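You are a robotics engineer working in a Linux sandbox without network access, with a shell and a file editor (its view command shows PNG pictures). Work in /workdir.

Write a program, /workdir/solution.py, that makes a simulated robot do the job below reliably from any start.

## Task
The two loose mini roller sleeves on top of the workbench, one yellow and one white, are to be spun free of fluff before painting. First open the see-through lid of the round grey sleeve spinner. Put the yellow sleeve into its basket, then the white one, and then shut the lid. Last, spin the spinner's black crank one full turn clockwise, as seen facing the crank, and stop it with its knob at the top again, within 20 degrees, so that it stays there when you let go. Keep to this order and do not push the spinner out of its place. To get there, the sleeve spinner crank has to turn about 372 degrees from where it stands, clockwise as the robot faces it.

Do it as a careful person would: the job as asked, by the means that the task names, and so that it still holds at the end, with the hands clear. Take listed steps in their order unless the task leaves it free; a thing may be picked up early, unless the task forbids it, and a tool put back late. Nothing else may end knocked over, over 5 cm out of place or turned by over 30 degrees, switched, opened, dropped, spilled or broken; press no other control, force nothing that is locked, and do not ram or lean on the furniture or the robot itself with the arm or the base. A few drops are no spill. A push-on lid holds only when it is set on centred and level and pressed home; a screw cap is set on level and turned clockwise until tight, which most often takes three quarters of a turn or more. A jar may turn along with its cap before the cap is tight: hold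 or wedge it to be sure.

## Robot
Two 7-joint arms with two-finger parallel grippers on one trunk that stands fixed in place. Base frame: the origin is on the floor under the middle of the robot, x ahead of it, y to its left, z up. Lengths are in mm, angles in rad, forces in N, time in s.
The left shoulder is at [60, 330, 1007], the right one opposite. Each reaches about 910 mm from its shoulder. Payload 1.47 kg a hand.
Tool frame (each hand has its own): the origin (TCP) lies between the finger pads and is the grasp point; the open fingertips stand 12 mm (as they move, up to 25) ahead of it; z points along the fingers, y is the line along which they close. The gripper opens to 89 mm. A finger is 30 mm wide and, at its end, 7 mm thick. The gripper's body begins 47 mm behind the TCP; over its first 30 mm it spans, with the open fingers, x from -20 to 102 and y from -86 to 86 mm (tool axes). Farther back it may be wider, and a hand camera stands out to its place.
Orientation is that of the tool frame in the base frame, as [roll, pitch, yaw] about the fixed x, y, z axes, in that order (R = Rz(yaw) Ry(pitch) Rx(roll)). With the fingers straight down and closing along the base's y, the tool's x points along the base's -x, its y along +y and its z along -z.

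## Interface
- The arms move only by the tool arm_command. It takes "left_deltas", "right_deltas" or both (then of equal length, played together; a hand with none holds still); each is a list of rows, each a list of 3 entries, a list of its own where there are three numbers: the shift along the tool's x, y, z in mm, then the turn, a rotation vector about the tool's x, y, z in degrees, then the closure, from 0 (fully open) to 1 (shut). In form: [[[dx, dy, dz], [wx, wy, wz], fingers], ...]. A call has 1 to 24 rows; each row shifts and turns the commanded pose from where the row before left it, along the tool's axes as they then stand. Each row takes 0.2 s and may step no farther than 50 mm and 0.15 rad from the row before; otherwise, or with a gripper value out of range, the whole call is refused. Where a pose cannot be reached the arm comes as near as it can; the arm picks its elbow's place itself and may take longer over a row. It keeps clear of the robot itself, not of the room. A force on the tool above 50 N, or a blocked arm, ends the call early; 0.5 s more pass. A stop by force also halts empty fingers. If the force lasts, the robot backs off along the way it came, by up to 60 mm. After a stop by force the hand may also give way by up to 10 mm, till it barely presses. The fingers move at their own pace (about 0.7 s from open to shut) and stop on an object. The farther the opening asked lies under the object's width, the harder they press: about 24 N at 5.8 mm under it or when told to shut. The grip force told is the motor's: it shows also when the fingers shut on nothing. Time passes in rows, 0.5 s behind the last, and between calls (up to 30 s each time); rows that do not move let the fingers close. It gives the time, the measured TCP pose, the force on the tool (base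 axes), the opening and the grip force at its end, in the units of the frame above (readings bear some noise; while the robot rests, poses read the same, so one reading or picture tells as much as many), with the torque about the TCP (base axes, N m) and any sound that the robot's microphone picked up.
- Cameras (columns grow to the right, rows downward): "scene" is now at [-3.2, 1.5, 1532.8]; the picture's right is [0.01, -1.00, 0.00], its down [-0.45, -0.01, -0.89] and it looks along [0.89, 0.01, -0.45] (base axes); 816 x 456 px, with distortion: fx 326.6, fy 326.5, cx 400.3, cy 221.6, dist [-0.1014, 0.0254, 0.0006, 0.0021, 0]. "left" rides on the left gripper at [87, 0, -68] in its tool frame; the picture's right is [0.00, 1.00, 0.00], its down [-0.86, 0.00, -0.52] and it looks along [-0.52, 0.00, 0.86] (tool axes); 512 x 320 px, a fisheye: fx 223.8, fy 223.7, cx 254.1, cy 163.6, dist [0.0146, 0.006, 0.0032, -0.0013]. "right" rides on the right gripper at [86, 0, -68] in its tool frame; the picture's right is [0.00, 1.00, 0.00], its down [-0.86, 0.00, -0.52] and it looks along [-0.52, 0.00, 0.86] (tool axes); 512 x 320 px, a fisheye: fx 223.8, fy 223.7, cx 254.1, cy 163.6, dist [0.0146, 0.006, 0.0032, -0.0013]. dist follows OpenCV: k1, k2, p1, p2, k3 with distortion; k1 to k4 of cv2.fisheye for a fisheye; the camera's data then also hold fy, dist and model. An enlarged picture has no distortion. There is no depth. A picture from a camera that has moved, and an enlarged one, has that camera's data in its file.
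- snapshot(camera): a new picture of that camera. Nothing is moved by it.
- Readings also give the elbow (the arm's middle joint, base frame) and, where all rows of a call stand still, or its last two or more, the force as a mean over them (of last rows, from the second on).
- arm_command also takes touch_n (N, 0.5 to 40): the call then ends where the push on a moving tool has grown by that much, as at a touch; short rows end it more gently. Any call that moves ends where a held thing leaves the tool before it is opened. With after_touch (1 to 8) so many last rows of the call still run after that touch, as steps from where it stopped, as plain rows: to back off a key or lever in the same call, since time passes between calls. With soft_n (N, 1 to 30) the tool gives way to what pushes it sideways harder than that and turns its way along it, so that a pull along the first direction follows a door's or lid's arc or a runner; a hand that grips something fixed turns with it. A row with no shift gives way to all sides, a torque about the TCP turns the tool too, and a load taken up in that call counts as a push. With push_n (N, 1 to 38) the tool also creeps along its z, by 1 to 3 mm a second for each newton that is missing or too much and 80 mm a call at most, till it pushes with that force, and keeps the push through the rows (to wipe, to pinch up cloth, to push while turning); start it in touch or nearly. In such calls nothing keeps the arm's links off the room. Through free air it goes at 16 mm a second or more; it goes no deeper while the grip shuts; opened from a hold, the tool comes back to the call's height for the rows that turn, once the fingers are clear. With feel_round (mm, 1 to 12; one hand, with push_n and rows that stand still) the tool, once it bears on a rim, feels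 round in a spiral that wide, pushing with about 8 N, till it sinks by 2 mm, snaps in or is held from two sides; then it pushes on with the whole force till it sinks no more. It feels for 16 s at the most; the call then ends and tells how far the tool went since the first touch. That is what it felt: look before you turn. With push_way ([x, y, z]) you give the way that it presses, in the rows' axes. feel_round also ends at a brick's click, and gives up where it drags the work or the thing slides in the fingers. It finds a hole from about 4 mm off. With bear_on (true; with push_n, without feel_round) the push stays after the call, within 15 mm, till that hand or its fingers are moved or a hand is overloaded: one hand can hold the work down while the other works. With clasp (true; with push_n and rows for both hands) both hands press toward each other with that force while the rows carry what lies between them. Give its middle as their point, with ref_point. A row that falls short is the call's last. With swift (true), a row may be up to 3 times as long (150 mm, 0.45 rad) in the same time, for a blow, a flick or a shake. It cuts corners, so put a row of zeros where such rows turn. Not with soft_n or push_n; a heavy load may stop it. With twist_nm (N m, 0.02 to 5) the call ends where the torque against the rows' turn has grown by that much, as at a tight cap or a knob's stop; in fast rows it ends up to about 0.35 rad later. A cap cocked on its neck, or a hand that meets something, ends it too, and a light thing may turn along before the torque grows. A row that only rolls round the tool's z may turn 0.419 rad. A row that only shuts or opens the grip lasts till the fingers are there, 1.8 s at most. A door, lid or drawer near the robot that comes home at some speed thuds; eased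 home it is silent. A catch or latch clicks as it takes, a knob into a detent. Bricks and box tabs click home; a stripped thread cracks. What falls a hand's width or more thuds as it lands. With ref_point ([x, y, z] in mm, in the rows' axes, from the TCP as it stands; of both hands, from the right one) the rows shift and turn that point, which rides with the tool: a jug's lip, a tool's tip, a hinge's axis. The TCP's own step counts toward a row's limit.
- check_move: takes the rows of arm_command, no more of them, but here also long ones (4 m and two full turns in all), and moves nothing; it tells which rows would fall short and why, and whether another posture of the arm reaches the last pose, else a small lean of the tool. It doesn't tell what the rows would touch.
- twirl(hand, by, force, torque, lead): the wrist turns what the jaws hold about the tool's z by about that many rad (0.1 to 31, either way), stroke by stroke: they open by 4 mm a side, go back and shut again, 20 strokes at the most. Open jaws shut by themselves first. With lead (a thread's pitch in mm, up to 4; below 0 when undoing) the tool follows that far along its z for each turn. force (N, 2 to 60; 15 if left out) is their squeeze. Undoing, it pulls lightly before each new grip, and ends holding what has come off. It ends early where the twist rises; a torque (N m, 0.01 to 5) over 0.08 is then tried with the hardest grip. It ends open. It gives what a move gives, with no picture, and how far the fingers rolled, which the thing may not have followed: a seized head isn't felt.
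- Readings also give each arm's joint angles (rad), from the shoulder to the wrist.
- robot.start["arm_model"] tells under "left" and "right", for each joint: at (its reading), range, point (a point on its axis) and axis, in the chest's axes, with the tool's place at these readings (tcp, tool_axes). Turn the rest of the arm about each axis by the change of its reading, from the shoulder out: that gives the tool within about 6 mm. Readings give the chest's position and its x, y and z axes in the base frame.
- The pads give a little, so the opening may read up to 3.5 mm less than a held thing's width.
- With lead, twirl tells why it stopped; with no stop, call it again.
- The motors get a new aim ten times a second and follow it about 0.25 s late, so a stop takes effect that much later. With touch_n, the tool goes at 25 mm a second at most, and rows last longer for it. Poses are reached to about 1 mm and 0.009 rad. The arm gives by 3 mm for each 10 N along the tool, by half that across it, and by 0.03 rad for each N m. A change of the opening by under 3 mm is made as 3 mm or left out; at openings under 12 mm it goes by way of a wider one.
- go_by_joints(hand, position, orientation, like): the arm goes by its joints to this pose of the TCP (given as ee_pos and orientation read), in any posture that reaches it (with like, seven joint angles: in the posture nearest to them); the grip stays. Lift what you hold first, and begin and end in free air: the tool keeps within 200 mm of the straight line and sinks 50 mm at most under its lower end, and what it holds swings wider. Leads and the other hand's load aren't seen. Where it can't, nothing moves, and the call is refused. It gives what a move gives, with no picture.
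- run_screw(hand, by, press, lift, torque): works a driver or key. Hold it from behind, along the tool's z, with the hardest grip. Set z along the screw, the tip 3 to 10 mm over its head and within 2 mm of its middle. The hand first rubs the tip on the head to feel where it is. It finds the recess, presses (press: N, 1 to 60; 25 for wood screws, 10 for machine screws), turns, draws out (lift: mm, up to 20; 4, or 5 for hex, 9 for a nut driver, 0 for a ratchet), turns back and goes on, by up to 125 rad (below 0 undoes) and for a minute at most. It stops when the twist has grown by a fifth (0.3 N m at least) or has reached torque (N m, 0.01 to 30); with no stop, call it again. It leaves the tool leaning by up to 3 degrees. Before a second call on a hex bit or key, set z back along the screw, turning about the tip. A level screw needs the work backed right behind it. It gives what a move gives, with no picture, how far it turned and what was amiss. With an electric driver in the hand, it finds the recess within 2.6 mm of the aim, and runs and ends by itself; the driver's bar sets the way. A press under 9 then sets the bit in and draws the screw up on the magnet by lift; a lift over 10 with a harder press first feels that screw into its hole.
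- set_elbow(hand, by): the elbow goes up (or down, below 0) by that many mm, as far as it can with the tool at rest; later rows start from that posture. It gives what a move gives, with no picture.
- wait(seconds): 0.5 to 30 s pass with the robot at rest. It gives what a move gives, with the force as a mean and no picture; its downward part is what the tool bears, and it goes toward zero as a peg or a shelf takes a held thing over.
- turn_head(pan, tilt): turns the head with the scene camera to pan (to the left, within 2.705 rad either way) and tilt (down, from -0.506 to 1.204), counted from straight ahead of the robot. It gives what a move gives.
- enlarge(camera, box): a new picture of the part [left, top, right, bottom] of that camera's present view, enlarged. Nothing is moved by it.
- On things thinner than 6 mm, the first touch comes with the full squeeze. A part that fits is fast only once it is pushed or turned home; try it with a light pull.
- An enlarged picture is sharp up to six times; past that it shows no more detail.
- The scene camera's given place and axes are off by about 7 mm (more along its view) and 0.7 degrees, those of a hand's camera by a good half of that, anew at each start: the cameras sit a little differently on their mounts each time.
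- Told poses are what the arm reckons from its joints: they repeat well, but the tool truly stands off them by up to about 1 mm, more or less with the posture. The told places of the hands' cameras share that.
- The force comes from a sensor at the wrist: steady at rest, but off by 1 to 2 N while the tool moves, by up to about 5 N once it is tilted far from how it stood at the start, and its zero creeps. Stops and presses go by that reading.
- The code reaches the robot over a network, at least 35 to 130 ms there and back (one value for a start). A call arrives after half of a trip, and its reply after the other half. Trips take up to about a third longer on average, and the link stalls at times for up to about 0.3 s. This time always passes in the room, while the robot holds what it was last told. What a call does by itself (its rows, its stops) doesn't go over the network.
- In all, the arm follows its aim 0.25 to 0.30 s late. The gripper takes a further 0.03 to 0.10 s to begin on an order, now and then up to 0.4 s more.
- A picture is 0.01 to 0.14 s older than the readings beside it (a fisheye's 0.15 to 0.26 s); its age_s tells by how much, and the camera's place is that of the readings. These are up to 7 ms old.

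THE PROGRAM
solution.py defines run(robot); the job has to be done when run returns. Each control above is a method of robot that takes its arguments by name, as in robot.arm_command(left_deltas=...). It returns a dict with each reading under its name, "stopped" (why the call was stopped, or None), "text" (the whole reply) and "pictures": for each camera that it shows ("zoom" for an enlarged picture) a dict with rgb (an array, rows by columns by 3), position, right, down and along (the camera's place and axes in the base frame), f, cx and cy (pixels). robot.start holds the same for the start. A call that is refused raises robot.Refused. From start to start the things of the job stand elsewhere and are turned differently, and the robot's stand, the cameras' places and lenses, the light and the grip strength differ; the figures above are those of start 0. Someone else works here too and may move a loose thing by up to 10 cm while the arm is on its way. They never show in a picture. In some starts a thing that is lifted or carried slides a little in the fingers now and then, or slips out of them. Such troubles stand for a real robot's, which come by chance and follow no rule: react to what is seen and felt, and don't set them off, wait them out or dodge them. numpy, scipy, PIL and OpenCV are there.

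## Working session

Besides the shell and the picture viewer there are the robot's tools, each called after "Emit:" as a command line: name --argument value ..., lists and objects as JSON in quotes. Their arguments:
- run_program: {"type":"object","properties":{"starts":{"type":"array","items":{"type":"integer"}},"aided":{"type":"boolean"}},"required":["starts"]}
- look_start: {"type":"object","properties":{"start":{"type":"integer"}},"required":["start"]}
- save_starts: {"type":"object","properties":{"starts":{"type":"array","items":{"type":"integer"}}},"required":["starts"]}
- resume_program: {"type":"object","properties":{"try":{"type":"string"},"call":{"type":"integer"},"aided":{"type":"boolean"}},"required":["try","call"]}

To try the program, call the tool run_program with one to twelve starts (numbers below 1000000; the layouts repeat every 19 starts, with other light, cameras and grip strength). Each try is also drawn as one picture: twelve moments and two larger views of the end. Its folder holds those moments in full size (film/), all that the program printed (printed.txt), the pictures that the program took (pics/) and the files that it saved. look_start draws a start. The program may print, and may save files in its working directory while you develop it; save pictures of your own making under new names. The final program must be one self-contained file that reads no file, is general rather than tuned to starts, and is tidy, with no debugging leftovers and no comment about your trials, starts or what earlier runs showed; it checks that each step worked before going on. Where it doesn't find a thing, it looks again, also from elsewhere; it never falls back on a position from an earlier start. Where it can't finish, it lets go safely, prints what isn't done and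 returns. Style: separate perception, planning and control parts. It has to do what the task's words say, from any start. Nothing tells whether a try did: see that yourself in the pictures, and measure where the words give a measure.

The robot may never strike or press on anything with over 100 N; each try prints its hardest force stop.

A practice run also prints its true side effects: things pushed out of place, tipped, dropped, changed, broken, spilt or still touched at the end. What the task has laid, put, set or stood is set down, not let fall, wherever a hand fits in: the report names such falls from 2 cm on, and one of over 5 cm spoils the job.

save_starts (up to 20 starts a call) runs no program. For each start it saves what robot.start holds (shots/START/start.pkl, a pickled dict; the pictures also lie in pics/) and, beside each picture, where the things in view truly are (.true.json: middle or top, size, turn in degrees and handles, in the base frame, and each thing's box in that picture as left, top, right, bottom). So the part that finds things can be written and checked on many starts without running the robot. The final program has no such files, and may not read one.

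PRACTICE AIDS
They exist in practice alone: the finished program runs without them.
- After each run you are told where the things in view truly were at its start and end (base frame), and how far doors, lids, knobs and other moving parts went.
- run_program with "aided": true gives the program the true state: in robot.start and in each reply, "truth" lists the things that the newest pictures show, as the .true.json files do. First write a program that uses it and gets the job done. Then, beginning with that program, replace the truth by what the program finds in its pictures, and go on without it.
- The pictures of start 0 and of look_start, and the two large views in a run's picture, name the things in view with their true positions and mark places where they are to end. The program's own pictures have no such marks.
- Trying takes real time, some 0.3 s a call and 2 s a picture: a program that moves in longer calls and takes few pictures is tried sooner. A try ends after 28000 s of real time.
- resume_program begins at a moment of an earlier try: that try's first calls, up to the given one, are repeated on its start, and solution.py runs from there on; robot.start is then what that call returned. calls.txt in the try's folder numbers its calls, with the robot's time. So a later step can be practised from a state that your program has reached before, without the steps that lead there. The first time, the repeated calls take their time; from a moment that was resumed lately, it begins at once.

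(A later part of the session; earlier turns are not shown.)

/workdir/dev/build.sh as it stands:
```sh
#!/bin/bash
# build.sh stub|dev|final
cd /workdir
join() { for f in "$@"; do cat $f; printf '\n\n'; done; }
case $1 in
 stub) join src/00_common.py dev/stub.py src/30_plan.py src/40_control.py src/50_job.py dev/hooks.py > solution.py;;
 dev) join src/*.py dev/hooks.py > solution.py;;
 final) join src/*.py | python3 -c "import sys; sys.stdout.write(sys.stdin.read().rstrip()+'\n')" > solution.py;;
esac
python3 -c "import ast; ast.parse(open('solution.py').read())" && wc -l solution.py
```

```bash
cd /workdir; sed -n 330,640p src/30_plan.py
```

```text
        if advance(now, goal)[1]:
            return [goal]
        trees, ways = ([[now]], [[goal]]), []
        for index in range(1500):
            growing, other = trees[index % 2], trees[1 - index % 2]
            spread = self.random.uniform(0.1, 0.4 + min(index / 500, 0.6))
            target = now + self.random.uniform() * (goal - now) + self.random.normal(0, spread, 7)
            grow(growing, np.clip(target, chain.low + 0.2, chain.high - 0.2))
            if grow(other, growing[-1][-1]):
                ways.append(straighten(trees[0][-1] + trees[1][-1][-2::-1]))
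                if len(ways) > 5:
                    break
        if not ways:
            raise Trouble(f"no free way was found for the {side} arm")
        return min(ways, key=lambda way: np.linalg.norm(np.diff([now, *way], axis=0), axis=1).sum())


# ======================================================================================================
# Planning: paths of the tool
# ======================================================================================================

def at_fingertips(tips, axes, opening):
    """The waypoint that puts the middle between the fingertips at a point."""
    return Waypoint(tips - axes[:, 2] * fingertip_reach(opening), axes, opening)


def backed_off(waypoint, distance, opening=None):
    return Waypoint(waypoint.place - waypoint.axes[:, 2] * distance, waypoint.axes, opening or waypoint.opening)


def between(a, b, share):
    return Waypoint(a.place + share * (b.place - a.place), a.axes @ turn(turn_between(a.axes, b.axes), share),
                    a.opening + share * (b.opening - a.opening))


def look_options(room, target, distance, heading, elevation, roll=0.0):
    """Poses from which a hand camera sees a target above its fingers, as nearly as can be from the given angles."""
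    options = []
    for offsets in np.radians(list(product(range(-60, 61, 15), (-15, 0, 15, 30), (-20, 0, 20)))):
        toward, down, rolled = np.array([heading, elevation, roll]) + offsets
        along = level(toward) * cos(down) - Z * sin(down)
        axes = axes_from(along, level(toward) * sin(down) + Z * cos(down)) @ turn(Z, rolled) @ turn(Y, CAMERA_PITCH)
        path = [Waypoint(target - along * distance - axes @ CAMERA_PLACE, axes, FULL_OPENING)]
        if room.hand_gap(path) > 45:
            options.append(Option(1.5 * np.linalg.norm(offsets), path))
    return options


TAB_FORK, TAB_CLEAR = 20.0, 46.0


def lid_waypoint(spinner, slants, lid):
    """The tab lies loosely between the pads.

    The fingers point along the hinge, but slanted toward the drum by the two angles when shut and when open.
    """
    slant = np.interp(lid, [0, LID_OPEN], slants)
    axes = axes_from([cos(slant), -sin(slant), 0], Y + X * sin(slant))
    tips = np.array([6 * cos(slant), BAND_RADIUS + 5 + FINGER_HALF_WIDTH * cos(slant), HINGE[2]])
    return at_fingertips(spinner.to_base(swing_with_lid(tips, lid)), spinner.axes @ turn(X, lid) @ axes, TAB_FORK)


def lid_at(spinner, waypoint):
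    """The angle of a lid whose tab lies between the pads."""
    _, left, up = spinner.to_own(waypoint.place) - HINGE
    return np.arctan2(up, left)


def lid_path(spinner, slants, goal):
    """Stand-off, the arc from the lid's angle to the goal, and a stand-off again."""
    arc = [lid_waypoint(spinner, slants, lid) for lid in np.linspace(spinner.lid, goal, 11)]
    return [backed_off(arc[0], 75, TAB_CLEAR), *arc, backed_off(arc[-1], 75, TAB_CLEAR)]


def lid_options(room, goal):
    options = []
    for slants in np.radians(list(product((0, 8, 20, 35, 50, 65), (0, 8, 20, 35)))):
        path = lid_path(room.spinner, slants, goal)
        if replace(room, with_lid=False).hand_gap(path) > 2:
            options.append(Option(0.6 * np.abs(slants - radians(8)).sum(), path, slants))
    return options


KNOB_PLAY, KNOB_CLEAR, KNOB_INSERTION = 3.0, 22.0, 32.0
KNOB_SKIN = np.array([[x, KNOB_RADIUS * cos(a), KNOB_RADIUS * sin(a)]
                      for x in np.arange(KNOB_END, KNOB_ROOT, 1.5) for a in np.arange(24) * pi / 12])
Fork = namedtuple("Fork", "dip swerve sway lag")


def crank_waypoint(spinner, fork, crank, play=KNOB_PLAY):
    """The knob lies loosely between the pads.

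    The knob is fixed to the crank, so it would roll out of a firm grip. The hand rolls along with the crank
    instead, within the fork's lag, so that a pad always faces the knob's way; near the bench it stays level.
    """
    from_bottom = crank - pi
    roll = from_bottom - fork.lag * np.tanh(from_bottom / fork.lag)
    along = level(fork.swerve - fork.sway * sin(crank)) * cos(fork.dip) - Z * sin(fork.dip)
    axes = axes_from(along, Z) @ turn(Z, roll)
    tips = knob_place(crank, KNOB_END + KNOB_INSERTION)
    skin = (KNOB_SKIN + knob_place(crank, 0) - tips) @ axes
    for depth in range(0, -20, -1):
        held = skin[skin[:, 2] < depth, :2]
        low, high = held.min(0), held.max(0)
        middle, opening = np.r_[(low + high) / 2, depth], high[1] - low[1] + 2 * play
        foremost = tips[0] + axes[0] @ middle + np.abs(axes[0, :2]) @ [FINGER_HALF_WIDTH, opening / 2 + FINGER_THICKNESS]
        if foremost < CRANK_FRONT - 3:
            break
    tips = tips + axes @ middle
    lowest = tips[2] - FINGER_HALF_WIDTH * abs(axes[2, 0]) - (opening / 2 + FINGER_THICKNESS) * abs(axes[2, 1])
    if lowest < 6:
        tips = tips + axes[:, 0] * (6 - lowest) / axes[2, 0]
    return at_fingertips(spinner.to_base(tips), spinner.axes @ axes, opening)


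def crank_at(spinner, waypoint):
    """The angle of a crank whose knob lies between the fingertips."""
    tips = waypoint.place + waypoint.axes[:, 2] * (fingertip_reach(waypoint.opening) - KNOB_INSERTION / 2)
    _, left, up = spinner.to_own(tips) - CRANK_AXIS
    return np.arctan2(-left, up)


def crank_path(spinner, fork, begin, end):
    """Stand-off, a stroke of the crank, and a stand-off again."""
    count = ceil(abs(end - begin) / radians(19)) + 1
    arc = [crank_waypoint(spinner, fork, crank) for crank in np.linspace(begin, end, max(count, 2))]
    first, last = (backed_off(w, 85, w.opening + KNOB_CLEAR) for w in (arc[0], arc[-1]))
    return [first, *arc, last]


def knob_overlap(spinner, waypoint, way):
    """How far the finger that pushes the knob along a way, given in the spinner's frame, lies along the knob."""
    across = spinner.axes.T @ waypoint.axes[:, 1]
    tips = spinner.to_own(waypoint.place + waypoint.axes[:, 2] * fingertip_reach(waypoint.opening))
    return tips[0] - np.sign(across @ way) * across[0] * waypoint.opening / 2 - KNOB_END


def crank_options(room, begin, end):
    options = []
    for angles in product((26, 34, 42), (0, -12, 12, -24, 24, -34, 34, -42, 42, -50, 50), (0, 12, 20), (30, 42)):
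        fork = Fork(*np.radians(angles))
        path = crank_path(room.spinner, fork, begin, end)
        overlap = np.inf
        for waypoint, crank in zip(path[1:-1], np.linspace(begin, end, len(path) - 2)):
            way = np.sign(end - begin) * np.array([0, -cos(crank), -sin(crank)])
            if way[2] > -0.4:
                overlap = min(overlap, knob_overlap(room.spinner, waypoint, way))
            else:
                overlap = min(overlap, knob_overlap(room.spinner, waypoint, -way) + 8)
        if overlap > 0 and replace(room, with_knob=False).hand_gap(path) > 3:
            options.append(Option((max(24 - overlap, 0) / 14) ** 2 + fork.lag + fork.sway - radians(30), path, fork))
    return options


SLEEVE_WIDTH, SLEEVE_CLEAR, SLEEVE_RELEASE = 2 * SLEEVE_RADIUS, 70.0, 47.0
GRIP_DEPTH, GRIP_PAST_AXIS = 30.0, 6.0
BASKET_TILTS, BENCH_TILTS = np.radians([10, 20, 25, 30, 35, 40, 45]), np.radians([-50, 20, 35, 45, 55, 65, 75])
Grasp = namedtuple("Grasp", "sleeve tilt ahead opening lift")


def held_sleeve(tilt):
    """A sleeve in the tool frame, held at one end and at an angle to the fingers; its axis points to that end."""
    axis, ahead = X * sin(tilt) - Z * cos(tilt), X * cos(tilt) + Z * sin(tilt)
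    tips = Z * fingertip_reach(SLEEVE_WIDTH)
    return Sleeve(tips - ahead * GRIP_PAST_AXIS * np.sign(tilt) - axis * (SLEEVE_HALF - GRIP_DEPTH), axis)


def holding(load, centre, axis, ahead, opening=SLEEVE_WIDTH):
    """The waypoint that gives a held sleeve a centre and an axis, with the hand's camera to the side ahead."""
    axes = axes_from(axis, ahead) @ axes_from(load.axis, X + Z * 0.5).T
    return Waypoint(centre - axes @ load.centre, axes, opening)


def pick_path(grasp):
    """Two stand-offs, the fingers round the sleeve, and the lift."""
    around = holding(held_sleeve(grasp.tilt), grasp.sleeve.centre, grasp.sleeve.axis, grasp.ahead, grasp.opening)
    lifted = Waypoint(around.place + grasp.lift, around.axes, SLEEVE_WIDTH)
    return [backed_off(around, 95), backed_off(around, 45), around, lifted]


def pick_options(room, sleeve, chain, tilt):
    """Ways to take a sleeve, which is not among the room's, with the fingers at an angle to it."""
    bearing, distance = heading_of(sleeve.centre - chain.shoulder), np.hypot(*(sleeve.centre - chain.shoulder)[:2])
    lift = Z * 60 - level(bearing) * np.interp(distance, [650, 750], [0, 25])  # at arm's length it comes nearer, too
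    if sleeve.upright:
        stances = [(sleeve, level(bearing + s) * np.sign(tilt), abs(s) / 2) for s in np.radians(np.arange(-90, 91, 15))]
    else:
        stances = [(replace(sleeve, axis=end * sleeve.axis), -Z * np.sign(tilt), 0.0) for end in (-1, 1)]
        lift += 10 * level(heading_of(sleeve.centre - room.spinner.origin))
    options = []
    for (stance, ahead, cost), opening in product(stances, (SLEEVE_CLEAR, 54.0)):
        grasp = Grasp(stance, tilt, ahead, opening, lift)
        path = pick_path(grasp)
        gripping = path[2]._replace(opening=SLEEVE_WIDTH)
        gap = min(room.hand_gap([*path, gripping]), room.load_gap(path[3:], held_sleeve(tilt)))
        if gap > 2.5 and chain.stretch(path) < LONGEST_STRETCH:
            options.append(Option(cost + max(25 - gap, 0) / 20 + (SLEEVE_CLEAR - opening) / 50, path, grasp))
    return options


ROLL_STROKE, ROLL_PRESS = 26.0, 3.0


def roll_path(sleeve, way, axes):
    """Stand-off, over a lying sleeve, on it, a stroke that rolls it along a way under the shut fingers, and up."""
    edge = axes[:, 0] * np.sign(axes[:, 0] @ way)
    top = sleeve.centre + unit(Z - edge * edge[2]) * SLEEVE_RADIUS + Z * FINGER_THICKNESS * abs(axes[2, 1])
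    begin, end = top - edge * ROLL_STROKE / 2, top + (edge / 2 + way) * ROLL_STROKE
    over, *stroke = (at_fingertips(tips, axes, 0.0) for tips in (begin + Z * 12, begin, end, end + Z * 40))
    return [backed_off(over, 70), over, *stroke]


def roll_options(room, sleeve, chain):
    """Ways to roll a lying sleeve, which is not among the room's, into the open and toward an arm."""
    def clearance(centre):
        return room.distance(centre + Z * 40 + np.linspace(-SLEEVE_HALF, SLEEVE_HALF, 5)[:, None] * sleeve.axis).min()

    options = []
    for way in (np.cross(sleeve.axis, Z), np.cross(Z, sleeve.axis)):
        onward = sleeve.centre + way * 2 * ROLL_STROKE
        gain = clearance(onward) - clearance(sleeve.centre)
        for lean, slant, facing in product(np.radians([0, 10, 20, 30]), np.radians(range(-60, 61, 15)), (-1, 1)):
            axes = turn(np.cross(Z, way), lean) @ turn(way, slant) @ axes_from(-Z, way * facing)
            path = roll_path(sleeve, way, axes)
            gap = room.hand_gap(path)
            if gain > -3 and gap > 2.5:
                cost = np.linalg.norm(onward - chain.shoulder) / 100 - gain / 15 + 2 * lean + abs(slant) / 2
                options.append(Option(cost + max(15 - gap, 0) / 15, path))
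    return options


Drop = namedtuple("Drop", "foot heading lean swing short rise")
HOVER = 28.0


def place_path(load, drop):
    """High over the spot, down to a hover, standing on the spot, and away with open fingers.

    The sleeve comes swung foot first and short of its spot where the arm would not reach otherwise.
    """
    ahead = level(drop.heading)

    def standing(foot, lean, opening=SLEEVE_WIDTH):
        axis = Z * cos(lean) - ahead * sin(lean)
        centre = foot + axis * SLEEVE_HALF + Z * SLEEVE_RADIUS * abs(sin(lean))
        return holding(load, centre, axis, ahead, opening)

    over = standing(drop.foot + Z * drop.rise - ahead * drop.short, drop.lean + drop.swing)
    hover, down = standing(drop.foot + Z * HOVER, drop.lean), standing(drop.foot, drop.lean, SLEEVE_RELEASE)
    return [over, *(between(over, hover, share) for share in (0.25, 0.5, 0.75)), hover, down,
            backed_off(down, 40), backed_off(down, 120)]


def basket_options(room, load, chain, leave_room, count):
    """Ways to stand a held sleeve in the basket; the first one goes to the far side to leave room."""
    random = np.random.default_rng(0)
    bearing = heading_of(room.spinner.origin - chain.shoulder)
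    others, room = room.sleeves, replace(room, sleeves=tuple(s for s in room.sleeves if s.upright))

    def crowding(foot):
        """A fallen sleeve may be brushed aside, but it is better left alone."""
        gaps = [rod_distance(foot + Z * SLEEVE_RADIUS, s.centre, s.axis, SLEEVE_WIDTH, SLEEVE_HALF + SLEEVE_RADIUS)
                for s in others]
        return 5 - min([5, *gaps])

    options = []
    for _ in range(count):
        forward = random.uniform(20, 36) if leave_room else random.uniform(-44, 44)
        sideways = random.normal(0, 5 if leave_room else random.choice([12, 30]))
        foot = room.spinner.origin + level(bearing) * forward + level(bearing + pi / 2) * sideways + Z * BASKET_FLOOR
        swerve = random.normal(0, 0.2)
        lean = random.choice([0, 0, radians(random.uniform(-9, 9))])
        drop = Drop(foot, bearing + swerve, lean, radians(random.choice([0, 0, 10, 20, 30])), random.uniform(0, 45),
                    DRUM_TOP - BASKET_FLOOR + 35)
        path = place_path(load, drop)
        stretch = chain.stretch(path)
        if stretch > LONGEST_STRETCH:
            continue
        gap = min(room.hand_gap(path), room.load_gap(path[:5], load))
        if gap > 4:
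            cost = (max(16 - gap, 0) / 6 + 4 * abs(lean) + 0.4 * drop.swing + 0.3 * abs(swerve)
                    + max(stretch - 615, 0) / 80 + leave_room * max(30 - forward, 0) / 15 + crowding(foot) / 4)
            options.append(Option(cost, path, drop))
    return options


def relay_spots(spinner, shoulders):
    """Spots beside the spinner for setting a sleeve down to take it anew, handiest first."""
    spots = spinner.to_base([(x, y, 0) for x in range(-140, 61, 20) for y in range(220, 421, 20)])
    reach = np.linalg.norm(spots[:, None, :2] - shoulders[:, :2], axis=2)
    awkward = np.abs(reach.min(1) - 480) + 0.5 * np.maximum(reach.max(1) - 680, 0)
    return spots[np.argsort(awkward)]


def bench_options(room, load, chain, spots):
    """Ways to stand a held sleeve on one of the spots, the earlier the better."""
    options = []
    for (rank, foot), swerve in product(enumerate(spots[:30]), np.radians([0, -20, 20, -40, 40])):
        drop = Drop(foot, heading_of(foot - chain.shoulder) + swerve, 0.0, 0.0, 0.0, 80.0)
        path = place_path(load, drop)
        if min(room.hand_gap(path), room.load_gap(path[:5], load)) > 20:
            options.append(Option(0.03 * rank + 0.5 * abs(swerve), path, drop))
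    return options
```

```bash
cd /workdir; cat src/40_control.py src/50_job.py
```

```text
# ======================================================================================================
# Control
# ======================================================================================================

MOST_ROWS = 24
SQUEEZED_SLEEVE = 10.0
LONGEST_LEG = np.array([0.55, 0.55, 0.65, 0.65, 0.8, 0.8, 1.1])


class Arm:
    """Moves one arm and its fingers. Every move starts from the measured pose."""

    def __init__(self, robot, side, chain):
        self.robot, self.side, self.chain = robot, side, chain
        self.read(robot.start)
        self.opening = self.width
        self.load = None  # the held sleeve, in the tool frame

    def read(self, reply):
        self.place = np.array(reply[f"{self.side}_ee_pos"], float)
        self.axes = Rotation.from_euler("xyz", reply[f"{self.side}_orientation"]).as_matrix()
        self.joints = np.array(reply[f"{self.side}_joint angles"], float)
        self.width = reply[f"{self.side}_grip_width"]
        self.stopped = reply["stopped"]

    @property
    def pose(self):
        return Waypoint(self.place, self.axes, self.width)

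    def rest(self):
        self.read(self.robot.wait(seconds=0.5))

    def rows(self, path, step, swing, opening):
        """Rows through the waypoints, with their openings unless one is given for all."""
        points = [Waypoint(self.place, self.axes, self.opening)]
        for waypoint in path:
            last = points[-1]
            count = ceil(max(np.linalg.norm(waypoint.place - last.place) / step,
                             np.linalg.norm(turn_between(last.axes, waypoint.axes)) / swing, 1))
            points += [between(last, waypoint, (index + 1) / count) for index in range(count)]
        return [[(a.axes.T @ (b.place - a.place)).tolist(), np.degrees(turn_between(a.axes, b.axes)).tolist(),
                 float(np.clip(1 - (b.opening if opening is None else opening) / FULL_OPENING, 0, 1))]
                for a, b in zip(points, points[1:])]

    def can_follow(self, path):
        rows = self.rows(path, np.inf, np.inf, self.opening)
        return "every row is in reach" in self.robot.check_move(**{f"{self.side}_deltas": rows})["text"]

    def follow(self, path, step=25.0, swing=0.1, opening=None, touch=None):
        """Runs through the waypoints, and tells whether it got to the last one. A load stays gripped."""
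        opening = 0.0 if self.load else opening
        rows = self.rows(path, step, swing, opening)
        guard = {"touch_n": touch} if touch else {}
        for first in range(0, len(rows), MOST_ROWS):
            self.read(self.robot.arm_command(**{f"{self.side}_deltas": rows[first:first + MOST_ROWS]}, **guard))
            if self.stopped:
                self.opening = self.width if opening is None else opening
                return False
        self.opening = path[-1].opening if opening is None else opening
        return (np.linalg.norm(path[-1].place - self.place) < 5
                and np.linalg.norm(turn_between(self.axes, path[-1].axes)) < 0.05)

    def grip(self, opening):
        """Drives the fingers to an opening, and tells the one at which they stand."""
        self.follow([self.pose] * 2, opening=opening)
        return self.width

    def release(self, opening):
        self.load = None
        self.grip(opening)

    def holds(self):
        """Feels whether the load is between the fingers; they open if it is not."""
        if self.load and self.grip(0.0) < SQUEEZED_SLEEVE:
            self.release(SLEEVE_RELEASE)
        return self.load is not None

    def back_off(self, distance):
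        self.follow([backed_off(self.pose, distance)], opening=self.opening)

    def glide(self, postures):
        """Takes the tool along straight lines through its poses at the postures."""
        poses = zip(*self.chain.pose(postures))
        self.follow([Waypoint(*pose, self.opening) for pose in poses], 30, 0.12, self.opening)
        self.check_unhindered()

    def travel(self, postures):
        """Goes through the postures by the joints, in short legs, and tells whether the arm kept to them."""
        for goal in postures:
            count = ceil((np.abs(goal - self.joints) / LONGEST_LEG).max() + 1e-6)
            for joints in np.linspace(self.joints, goal, count + 1)[1:]:
                self.go_to_posture(joints)
                if np.abs(self.joints - joints).max() > 0.7:
                    return False
        return True

    def go_to_posture(self, joints):
        place, axes = (part[0] for part in self.chain.pose(joints))
        try:
            self.read(self.robot.go_by_joints(hand=self.side, position=place.tolist(), like=joints.tolist(),
                                              orientation=Rotation.from_matrix(axes).as_euler("xyz").tolist()))
            self.check_unhindered()
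        except self.robot.Refused:
            self.glide(np.linspace(self.joints, joints, 5)[1:])

    def check_unhindered(self):
        if self.stopped:
            raise Trouble(f"the {self.side} arm was stopped on its way: {self.stopped}")
# ======================================================================================================
# The job
# ======================================================================================================

MOST_ATTEMPTS, MOST_TROUBLES, MOST_ROUTES = 14, 5, 5
SURVEY_ANGLES = np.radians([(-35, 55, -45), (35, 55, 45), (0, 35, 0)])
SEARCH_PLACES = [(-60, 300, 0), (200, 280, 0), (-220, 0, 0), (-60, -300, 0), (-60, 560, 0), (260, 0, 0), (200, -280, 0)]
FULL_TURN, CRANK_TOLERANCE = 2 * pi, radians(10)
OPEN_TOLERANCE, SHUT_TOLERANCE = radians(9), radians(1.5)


class Job:
    """Each step is an attempt that looks first. It tells that its step is done, or else works toward that."""

    def __init__(self, robot):
        self.robot = robot
        self.planner = Planner(robot.start)
        self.arms = {side: Arm(robot, side, self.planner.chains[side]) for side in SIDES}
        self.eyes = Eyes(robot)
        self.spinner = None
        self.on_bench, self.in_basket = {}, {}  # sleeves by colour; those in the basket in the spinner's frame
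        self.handled = set()  # the colours that a hand has gone for
        self.crank_near = 0.0

    def steps(self):
        return [("finding the spinner", self.survey),
                ("opening the lid", partial(self.swing_lid, LID_OPEN)),
                ("putting the yellow sleeve in", partial(self.put_in, "yellow")),
                ("putting the white sleeve in", partial(self.put_in, "white")),
                ("shutting the lid", partial(self.swing_lid, 0.0)),
                ("turning the crank", self.turn_crank)]

    def persist(self, attempt):
        self.planner.tried.clear()
        troubles = 0
        for _ in range(MOST_ATTEMPTS):
            try:
                if attempt():
                    return
            except (Trouble, self.robot.Refused):
                troubles += 1
                if troubles == MOST_TROUBLES:
                    raise
        raise Trouble("the attempts did not lead to it")

    def let_go(self):
        """Stands a held sleeve on the bench, opens the hands and takes them out of the way."""
        for arm in self.arms.values():
            with suppress(Trouble, self.robot.Refused):
                if arm.holds():
                    self.stand(arm, self.plan_bench(arm, arm.load))
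            with suppress(Trouble, self.robot.Refused):
                arm.release(max(arm.width, SLEEVE_RELEASE))
                if self.spinner:
                    self.move(arm, PARKED)

    # ---- getting about

    def room(self, without=None):
        sleeves = [sleeve for colour, sleeve in self.on_bench.items() if colour != without]
        sleeves += [sleeve.out_of(self.spinner.origin, self.spinner.axes) for sleeve in self.in_basket.values()]
        return Room(self.spinner, tuple(sleeves))

    def best_plan(self, options_for, room, sides=SIDES):
        """The cheapest plan of one of the arms, or None; options_for gives the options of an arm."""
        arms = [self.arms[side] for side in sides]
        plans = [self.planner.choose(arm.side, options_for(arm), room, arm.joints) for arm in arms]
        return min(filter(None, plans), key=lambda plan: plan.cost, default=None)

    def move(self, arm, goal):
        """Withdraws along a straight line, crosses over by the joints, and comes in along a straight line."""
        if np.abs(goal - arm.joints).max() < 0.2:
            return
        setting = (self.room(), arm.width, arm.load)
        way_out, way_in = (self.planner.lobby(arm.side, joints, *setting) for joints in (arm.joints, goal))
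        if np.abs(way_out - arm.joints).max() > 0.01:
            arm.glide(way_out)
        if not any(arm.travel(self.planner.route(arm.side, arm.joints, way_in, *setting)) for _ in range(MOST_ROUTES)):
            raise Trouble(f"the {arm.side} arm does not keep to its way")
        if np.abs(way_in - goal).max() > 0.01:
            arm.glide(goal)

    def go_to_start(self, plan):
        """Parks the other arm and takes the plan's arm to the plan's first waypoint."""
        self.planner.tried.append(plan.path[-1].place)
        arm = self.arms[plan.side]
        self.move(self.arms[other_side(plan.side)], PARKED)
        self.move(arm, plan.joints[0])
        arm.follow(plan.path[:1])
        return arm

    # ---- looking

    def look_from(self, target, distance, angles, sides=SIDES):
        """Brings a hand's camera to face a target, and gives its arm, or None if none gets there."""
        room = self.room()
        options = look_options(room, target, distance, *angles)
        plan = self.best_plan(lambda arm: options, room, sides)
        return plan and self.go_to_start(plan)

    def survey(self):
        """Finds the spinner, then sees it from several sides, which also shows how the cameras sit."""
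        for arm in self.arms.values():
            if self.spinner:
                self.move(arm, PARKED)
            else:
                arm.travel([PARKED])
        self.spinner = self.eyes.find_spinner()
        self.note_standing_sleeves()
        views = [self.eyes.close_view(self.spinner)]
        for side, angles in product(SIDES, SURVEY_ANGLES + X * self.spinner.yaw):
            arm = self.look_from(self.spinner.origin + Z * 110, 400, angles, [side])
            if arm:
                views.append(self.eyes.close_view(self.spinner, arm))
        self.spinner = self.eyes.calibrate(views, self.spinner)
        return True

    def note_standing_sleeves(self):
        """Gives the colours that were seen. The other sleeves stay in the way where they were seen last."""
        found = {c: self.eyes.standing_sleeve(c, self.spinner) for c in COLOURS if c not in self.in_basket}
        found = {colour: sleeve for colour, sleeve in found.items() if sleeve}
        self.on_bench.update(found)
        return set(found)

    def overlook(self):
        """Clears the view and takes stock with the scene camera. Gives the colours that stand on the bench."""
        for arm in self.arms.values():
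            self.move(arm, PARKED)
        self.spinner = self.eyes.track_spinner(self.spinner)
        return self.note_standing_sleeves()

    def note_in_basket(self, arm, colour):
        sleeve = self.eyes.sleeve_in_basket(arm, colour, self.spinner)
        if sleeve:
            self.in_basket[colour] = sleeve.into(self.spinner.origin, self.spinner.axes)
            self.on_bench.pop(colour, None)
        return sleeve is not None

    def search(self, colour):
        """Looks for a sleeve from above, where one that lies end on to the robot cannot pass for one that stands."""
        def look_down_on(target, distance):
            return self.look_from(target, distance, (heading_of(target), radians(70), 0.0))

        if colour in self.handled and colour not in self.on_bench:
            arm = look_down_on(self.spinner.origin + Z * BASKET_FLOOR, 330)
            if arm and self.note_in_basket(arm, colour):
                return
        last_seen = [self.on_bench[colour].centre] if colour in self.on_bench else []
        for target in (*last_seen, *self.eyes.places_to_search(colour, self.spinner),
                       *self.spinner.to_base(SEARCH_PLACES)):
            arm = look_down_on(target, 360)
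            sleeve = arm and self.eyes.sleeve_on_bench(arm, colour, self.spinner, target)
            if sleeve:
                self.on_bench[colour] = sleeve
                return
        raise Trouble(f"the {colour} sleeve is nowhere to be seen")

    # ---- the lid

    def lid_is_at(self, goal):
        return abs(self.spinner.lid - goal) < (OPEN_TOLERANCE if goal else SHUT_TOLERANCE)

    def swing_lid(self, goal):
        self.overlook()
        if self.lid_is_at(goal):
            return True
        room = self.room()
        options = lid_options(room, goal)
        plan = self.best_plan(lambda arm: options, replace(room, with_lid=False))
        if plan is None:
            raise Trouble("the lid is out of reach")
        arm = self.go_to_start(plan)
        stand_off, first, *arc, _ = plan.path
        if not (self.eyes.spinner_in_place(arm, self.spinner) and arm.can_follow([stand_off, first, *arc])):
            return False
        if arm.follow([first], opening=TAB_CLEAR, touch=8):
            arm.grip(TAB_FORK)
            if arm.follow(arc, step=15, swing=0.06) and goal == 0:
                arm.follow([lid_waypoint(self.spinner, plan.detail, radians(-2.5))], step=2, touch=5)
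                arm.follow(arc[-1:])
            self.spinner = replace(self.spinner, lid=lid_at(self.spinner, arm.pose))
        arm.grip(TAB_CLEAR)
        arm.back_off(75)
        return False

    # ---- the sleeves

    def put_in(self, colour):
        if colour in self.in_basket:
            return True
        arm = next((arm for arm in self.arms.values() if arm.holds()), None)
        standing = self.overlook()
        if arm is None:
            if not self.lid_is_at(LID_OPEN):
                self.swing_lid(LID_OPEN)
                return False
            if colour in self.handled or colour not in standing:
                self.search(colour)
            if colour in self.in_basket:
                return True
            arm = self.pick(colour)
        if arm is None:
            return False
        plan = self.plan_basket(arm, arm.load)
        if plan:
            return self.stand(arm, plan) and self.note_in_basket(arm, colour)
        plan = self.plan_bench(arm, arm.load)
        if self.stand(arm, plan):
            self.on_bench[colour] = Sleeve(plan.detail.foot + Z * SLEEVE_HALF, Z)
        return False

    def plan_basket(self, arm, load, count=500):
        room = self.room()
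        options = basket_options(room, load, arm.chain, not self.in_basket, count)
        return self.best_plan(lambda _: options, room, [arm.side])

    def plan_bench(self, arm, load):
        room = self.room()
        shoulders = np.array([chain.shoulder for chain in self.planner.chains.values()])
        spots = self.eyes.bare_spots(relay_spots(self.spinner, shoulders))
        return self.best_plan(lambda _: bench_options(room, load, arm.chain, spots), room, [arm.side])

    def plan_pick(self, colour):
        """A plan for a grip that does for the basket, else for one that does for standing the sleeve elsewhere."""
        room, sleeve = self.room(without=colour), self.on_bench[colour]
        for tilts, plan_next in ((BASKET_TILTS, partial(self.plan_basket, count=200)), (BENCH_TILTS, self.plan_bench)):
            def options_for(arm):
                options = []
                for tilt in tilts:
                    picks = pick_options(room, sleeve, arm.chain, tilt)
                    onward = picks and plan_next(arm, held_sleeve(tilt))
                    if onward:
                        options += [pick._replace(cost=pick.cost + onward.cost) for pick in picks]
                return options

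            plan = self.best_plan(options_for, room)
            if plan:
                return plan
        return None

    def roll_into_reach(self, colour):
        """Rolls a lying sleeve a little way under the fingertips, where the hand has no room to take it."""
        room, sleeve = self.room(without=colour), self.on_bench[colour]
        plan = None if sleeve.upright else self.best_plan(lambda arm: roll_options(room, sleeve, arm.chain), room)
        if plan is None:
            raise Trouble(f"the {colour} sleeve is out of reach")
        arm = self.go_to_start(plan)
        _, over, begin, end, clear = plan.path
        if arm.follow([over], step=15, touch=6):
            arm.follow([begin._replace(place=begin.place - Z * 6)], step=2, touch=3)
            if arm.stopped:
                pressed = arm.place - Z * ROLL_PRESS - begin.place
                arm.follow([w._replace(place=w.place + pressed) for w in (begin, end)], step=4, touch=25)
        arm.follow([clear._replace(place=arm.place + clear.place - end.place)], step=15)

    def pick(self, colour):
        """Closes in on a sleeve, with a look at each stop, and lifts it. Gives the arm that holds it, or None."""
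        self.handled.add(colour)
        plan = self.plan_pick(colour)
        if plan is None:
            self.roll_into_reach(colour)
            return None
        arm, grasp = self.go_to_start(plan), plan.detail
        for stop in (1, 2, 2):
            sleeve = self.eyes.sleeve_ahead(arm, colour, grasp.sleeve, self.spinner)
            if sleeve:
                grasp = grasp._replace(sleeve=sleeve)
            elif grasp.sleeve.upright:  # one that lies shows only its shaded end here, so the look from above holds
                break
            if not arm.follow([pick_path(grasp)[stop]], step=15, touch=8):
                break
        else:
            arm.load = held_sleeve(grasp.tilt)
            if arm.holds():
                del self.on_bench[colour]
                arm.follow(pick_path(grasp)[3:], step=15)
                return arm if arm.holds() else None
        arm.follow(plan.path[:1], opening=arm.opening)
        return None

    def stand(self, arm, plan):
        """Lowers the held sleeve till it is felt to stand, lets go and withdraws. Tells whether it came to that."""
        if plan is None:
            raise Trouble("there is no place to stand the sleeve")
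        self.go_to_start(plan)
        if not (arm.holds() and self.eyes.spinner_in_place(arm, self.spinner)):
            return False
        *descent, down = plan.path[:6]
        if arm.follow(descent[1:], step=15, touch=6):
            arm.follow([down._replace(place=down.place - Z * HOVER)], step=2, touch=3)
        stands = arm.stopped and np.linalg.norm(arm.place - down.place) < SLEEVE_WIDTH + 4
        if not (arm.holds() and stands):
            passed = [waypoint for waypoint in descent[1:] if waypoint.place[2] > arm.place[2]]
            arm.follow([*passed[::-1], descent[0]], step=15, opening=arm.opening)
            return False
        arm.release(SLEEVE_RELEASE)
        arm.follow([backed_off(arm.pose, distance, SLEEVE_RELEASE) for distance in (40, 120)], step=15)
        return True

    # ---- the crank

    def turn_crank(self):
        """Turns the crank by half a turn at a time, as it rests only at the bottom and at the top."""
        self.overlook()
        if self.spinner.lid > 2 * SHUT_TOLERANCE:
            raise Trouble("the lid has come open")
        begin = self.crank_near + wrap(self.spinner.crank - self.crank_near)
        if abs(FULL_TURN - begin) < CRANK_TOLERANCE:
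            return True
        end = min(pi * np.floor(begin / pi + 1.3), FULL_TURN)
        whole_turns = FULL_TURN * np.floor((begin + end) / 2 / FULL_TURN)
        room = self.room()
        options = crank_options(room, begin - whole_turns, end - whole_turns)
        plan = self.best_plan(lambda arm: options, room)
        if plan is None:
            raise Trouble("the crank is out of reach")
        arm = self.go_to_start(plan)
        stand_off, first, *arc, _ = plan.path
        if not (self.eyes.spinner_in_place(arm, self.spinner) and arm.can_follow([stand_off, first, *arc])):
            return False
        if arm.follow([first], opening=stand_off.opening, touch=8):
            self.crank_near = (begin + end) / 2
            arm.grip(first.opening)
            if arm.follow(arc[:-1], step=6, swing=0.12, touch=14):
                arm.follow(arc[-1:], step=2, touch=14)
            arm.rest()
            self.spinner = replace(self.spinner, crank=crank_at(self.spinner, arm.pose))
        arm.grip(arm.opening + KNOB_CLEAR)
        arm.back_off(85)
        return False


def run(robot):
    job = Job(robot)
    steps = job.steps()
    for index, (_, attempt) in enumerate(steps):
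        try:
            job.persist(attempt)
        except (Trouble, robot.Refused) as trouble:
            job.let_go()
            print(f"Not done: {', '.join(name for name, _ in steps[index:])}. Reason: {trouble}.")
            return
    print("Done: both sleeves are in the spinner, its lid is shut and its crank has gone round once.")
```

```bash
cd /workdir; dev/build.sh final; awk 'length>120 {print FILENAME": "FNR}' src/*.py; ls; ls dev; ls -d */ | head -50
```

```text
1862 solution.py
src/30_plan.py: 436
dev
pics
runs
shots
solution.py
src
start0
b1.py
b2.py
b3.py
b4.py
b5.py
base.py
build.sh
c1.py
c2.py
c3.py
c4.py
c5.py
c6.py
data.py
dims.py
drift.py
e1.py
e2.py
hooks.py
kin.py
l1.py
l2.py
l3.py
l4.py
mc.py
offline.py
out.png
replay.py
scen.sh
scen_dropin.py
scen_slip.py
scen_wall.py
show.py
stub.py
vis.py
why.py
dev/
pics/
runs/
shots/
src/
start0/
```

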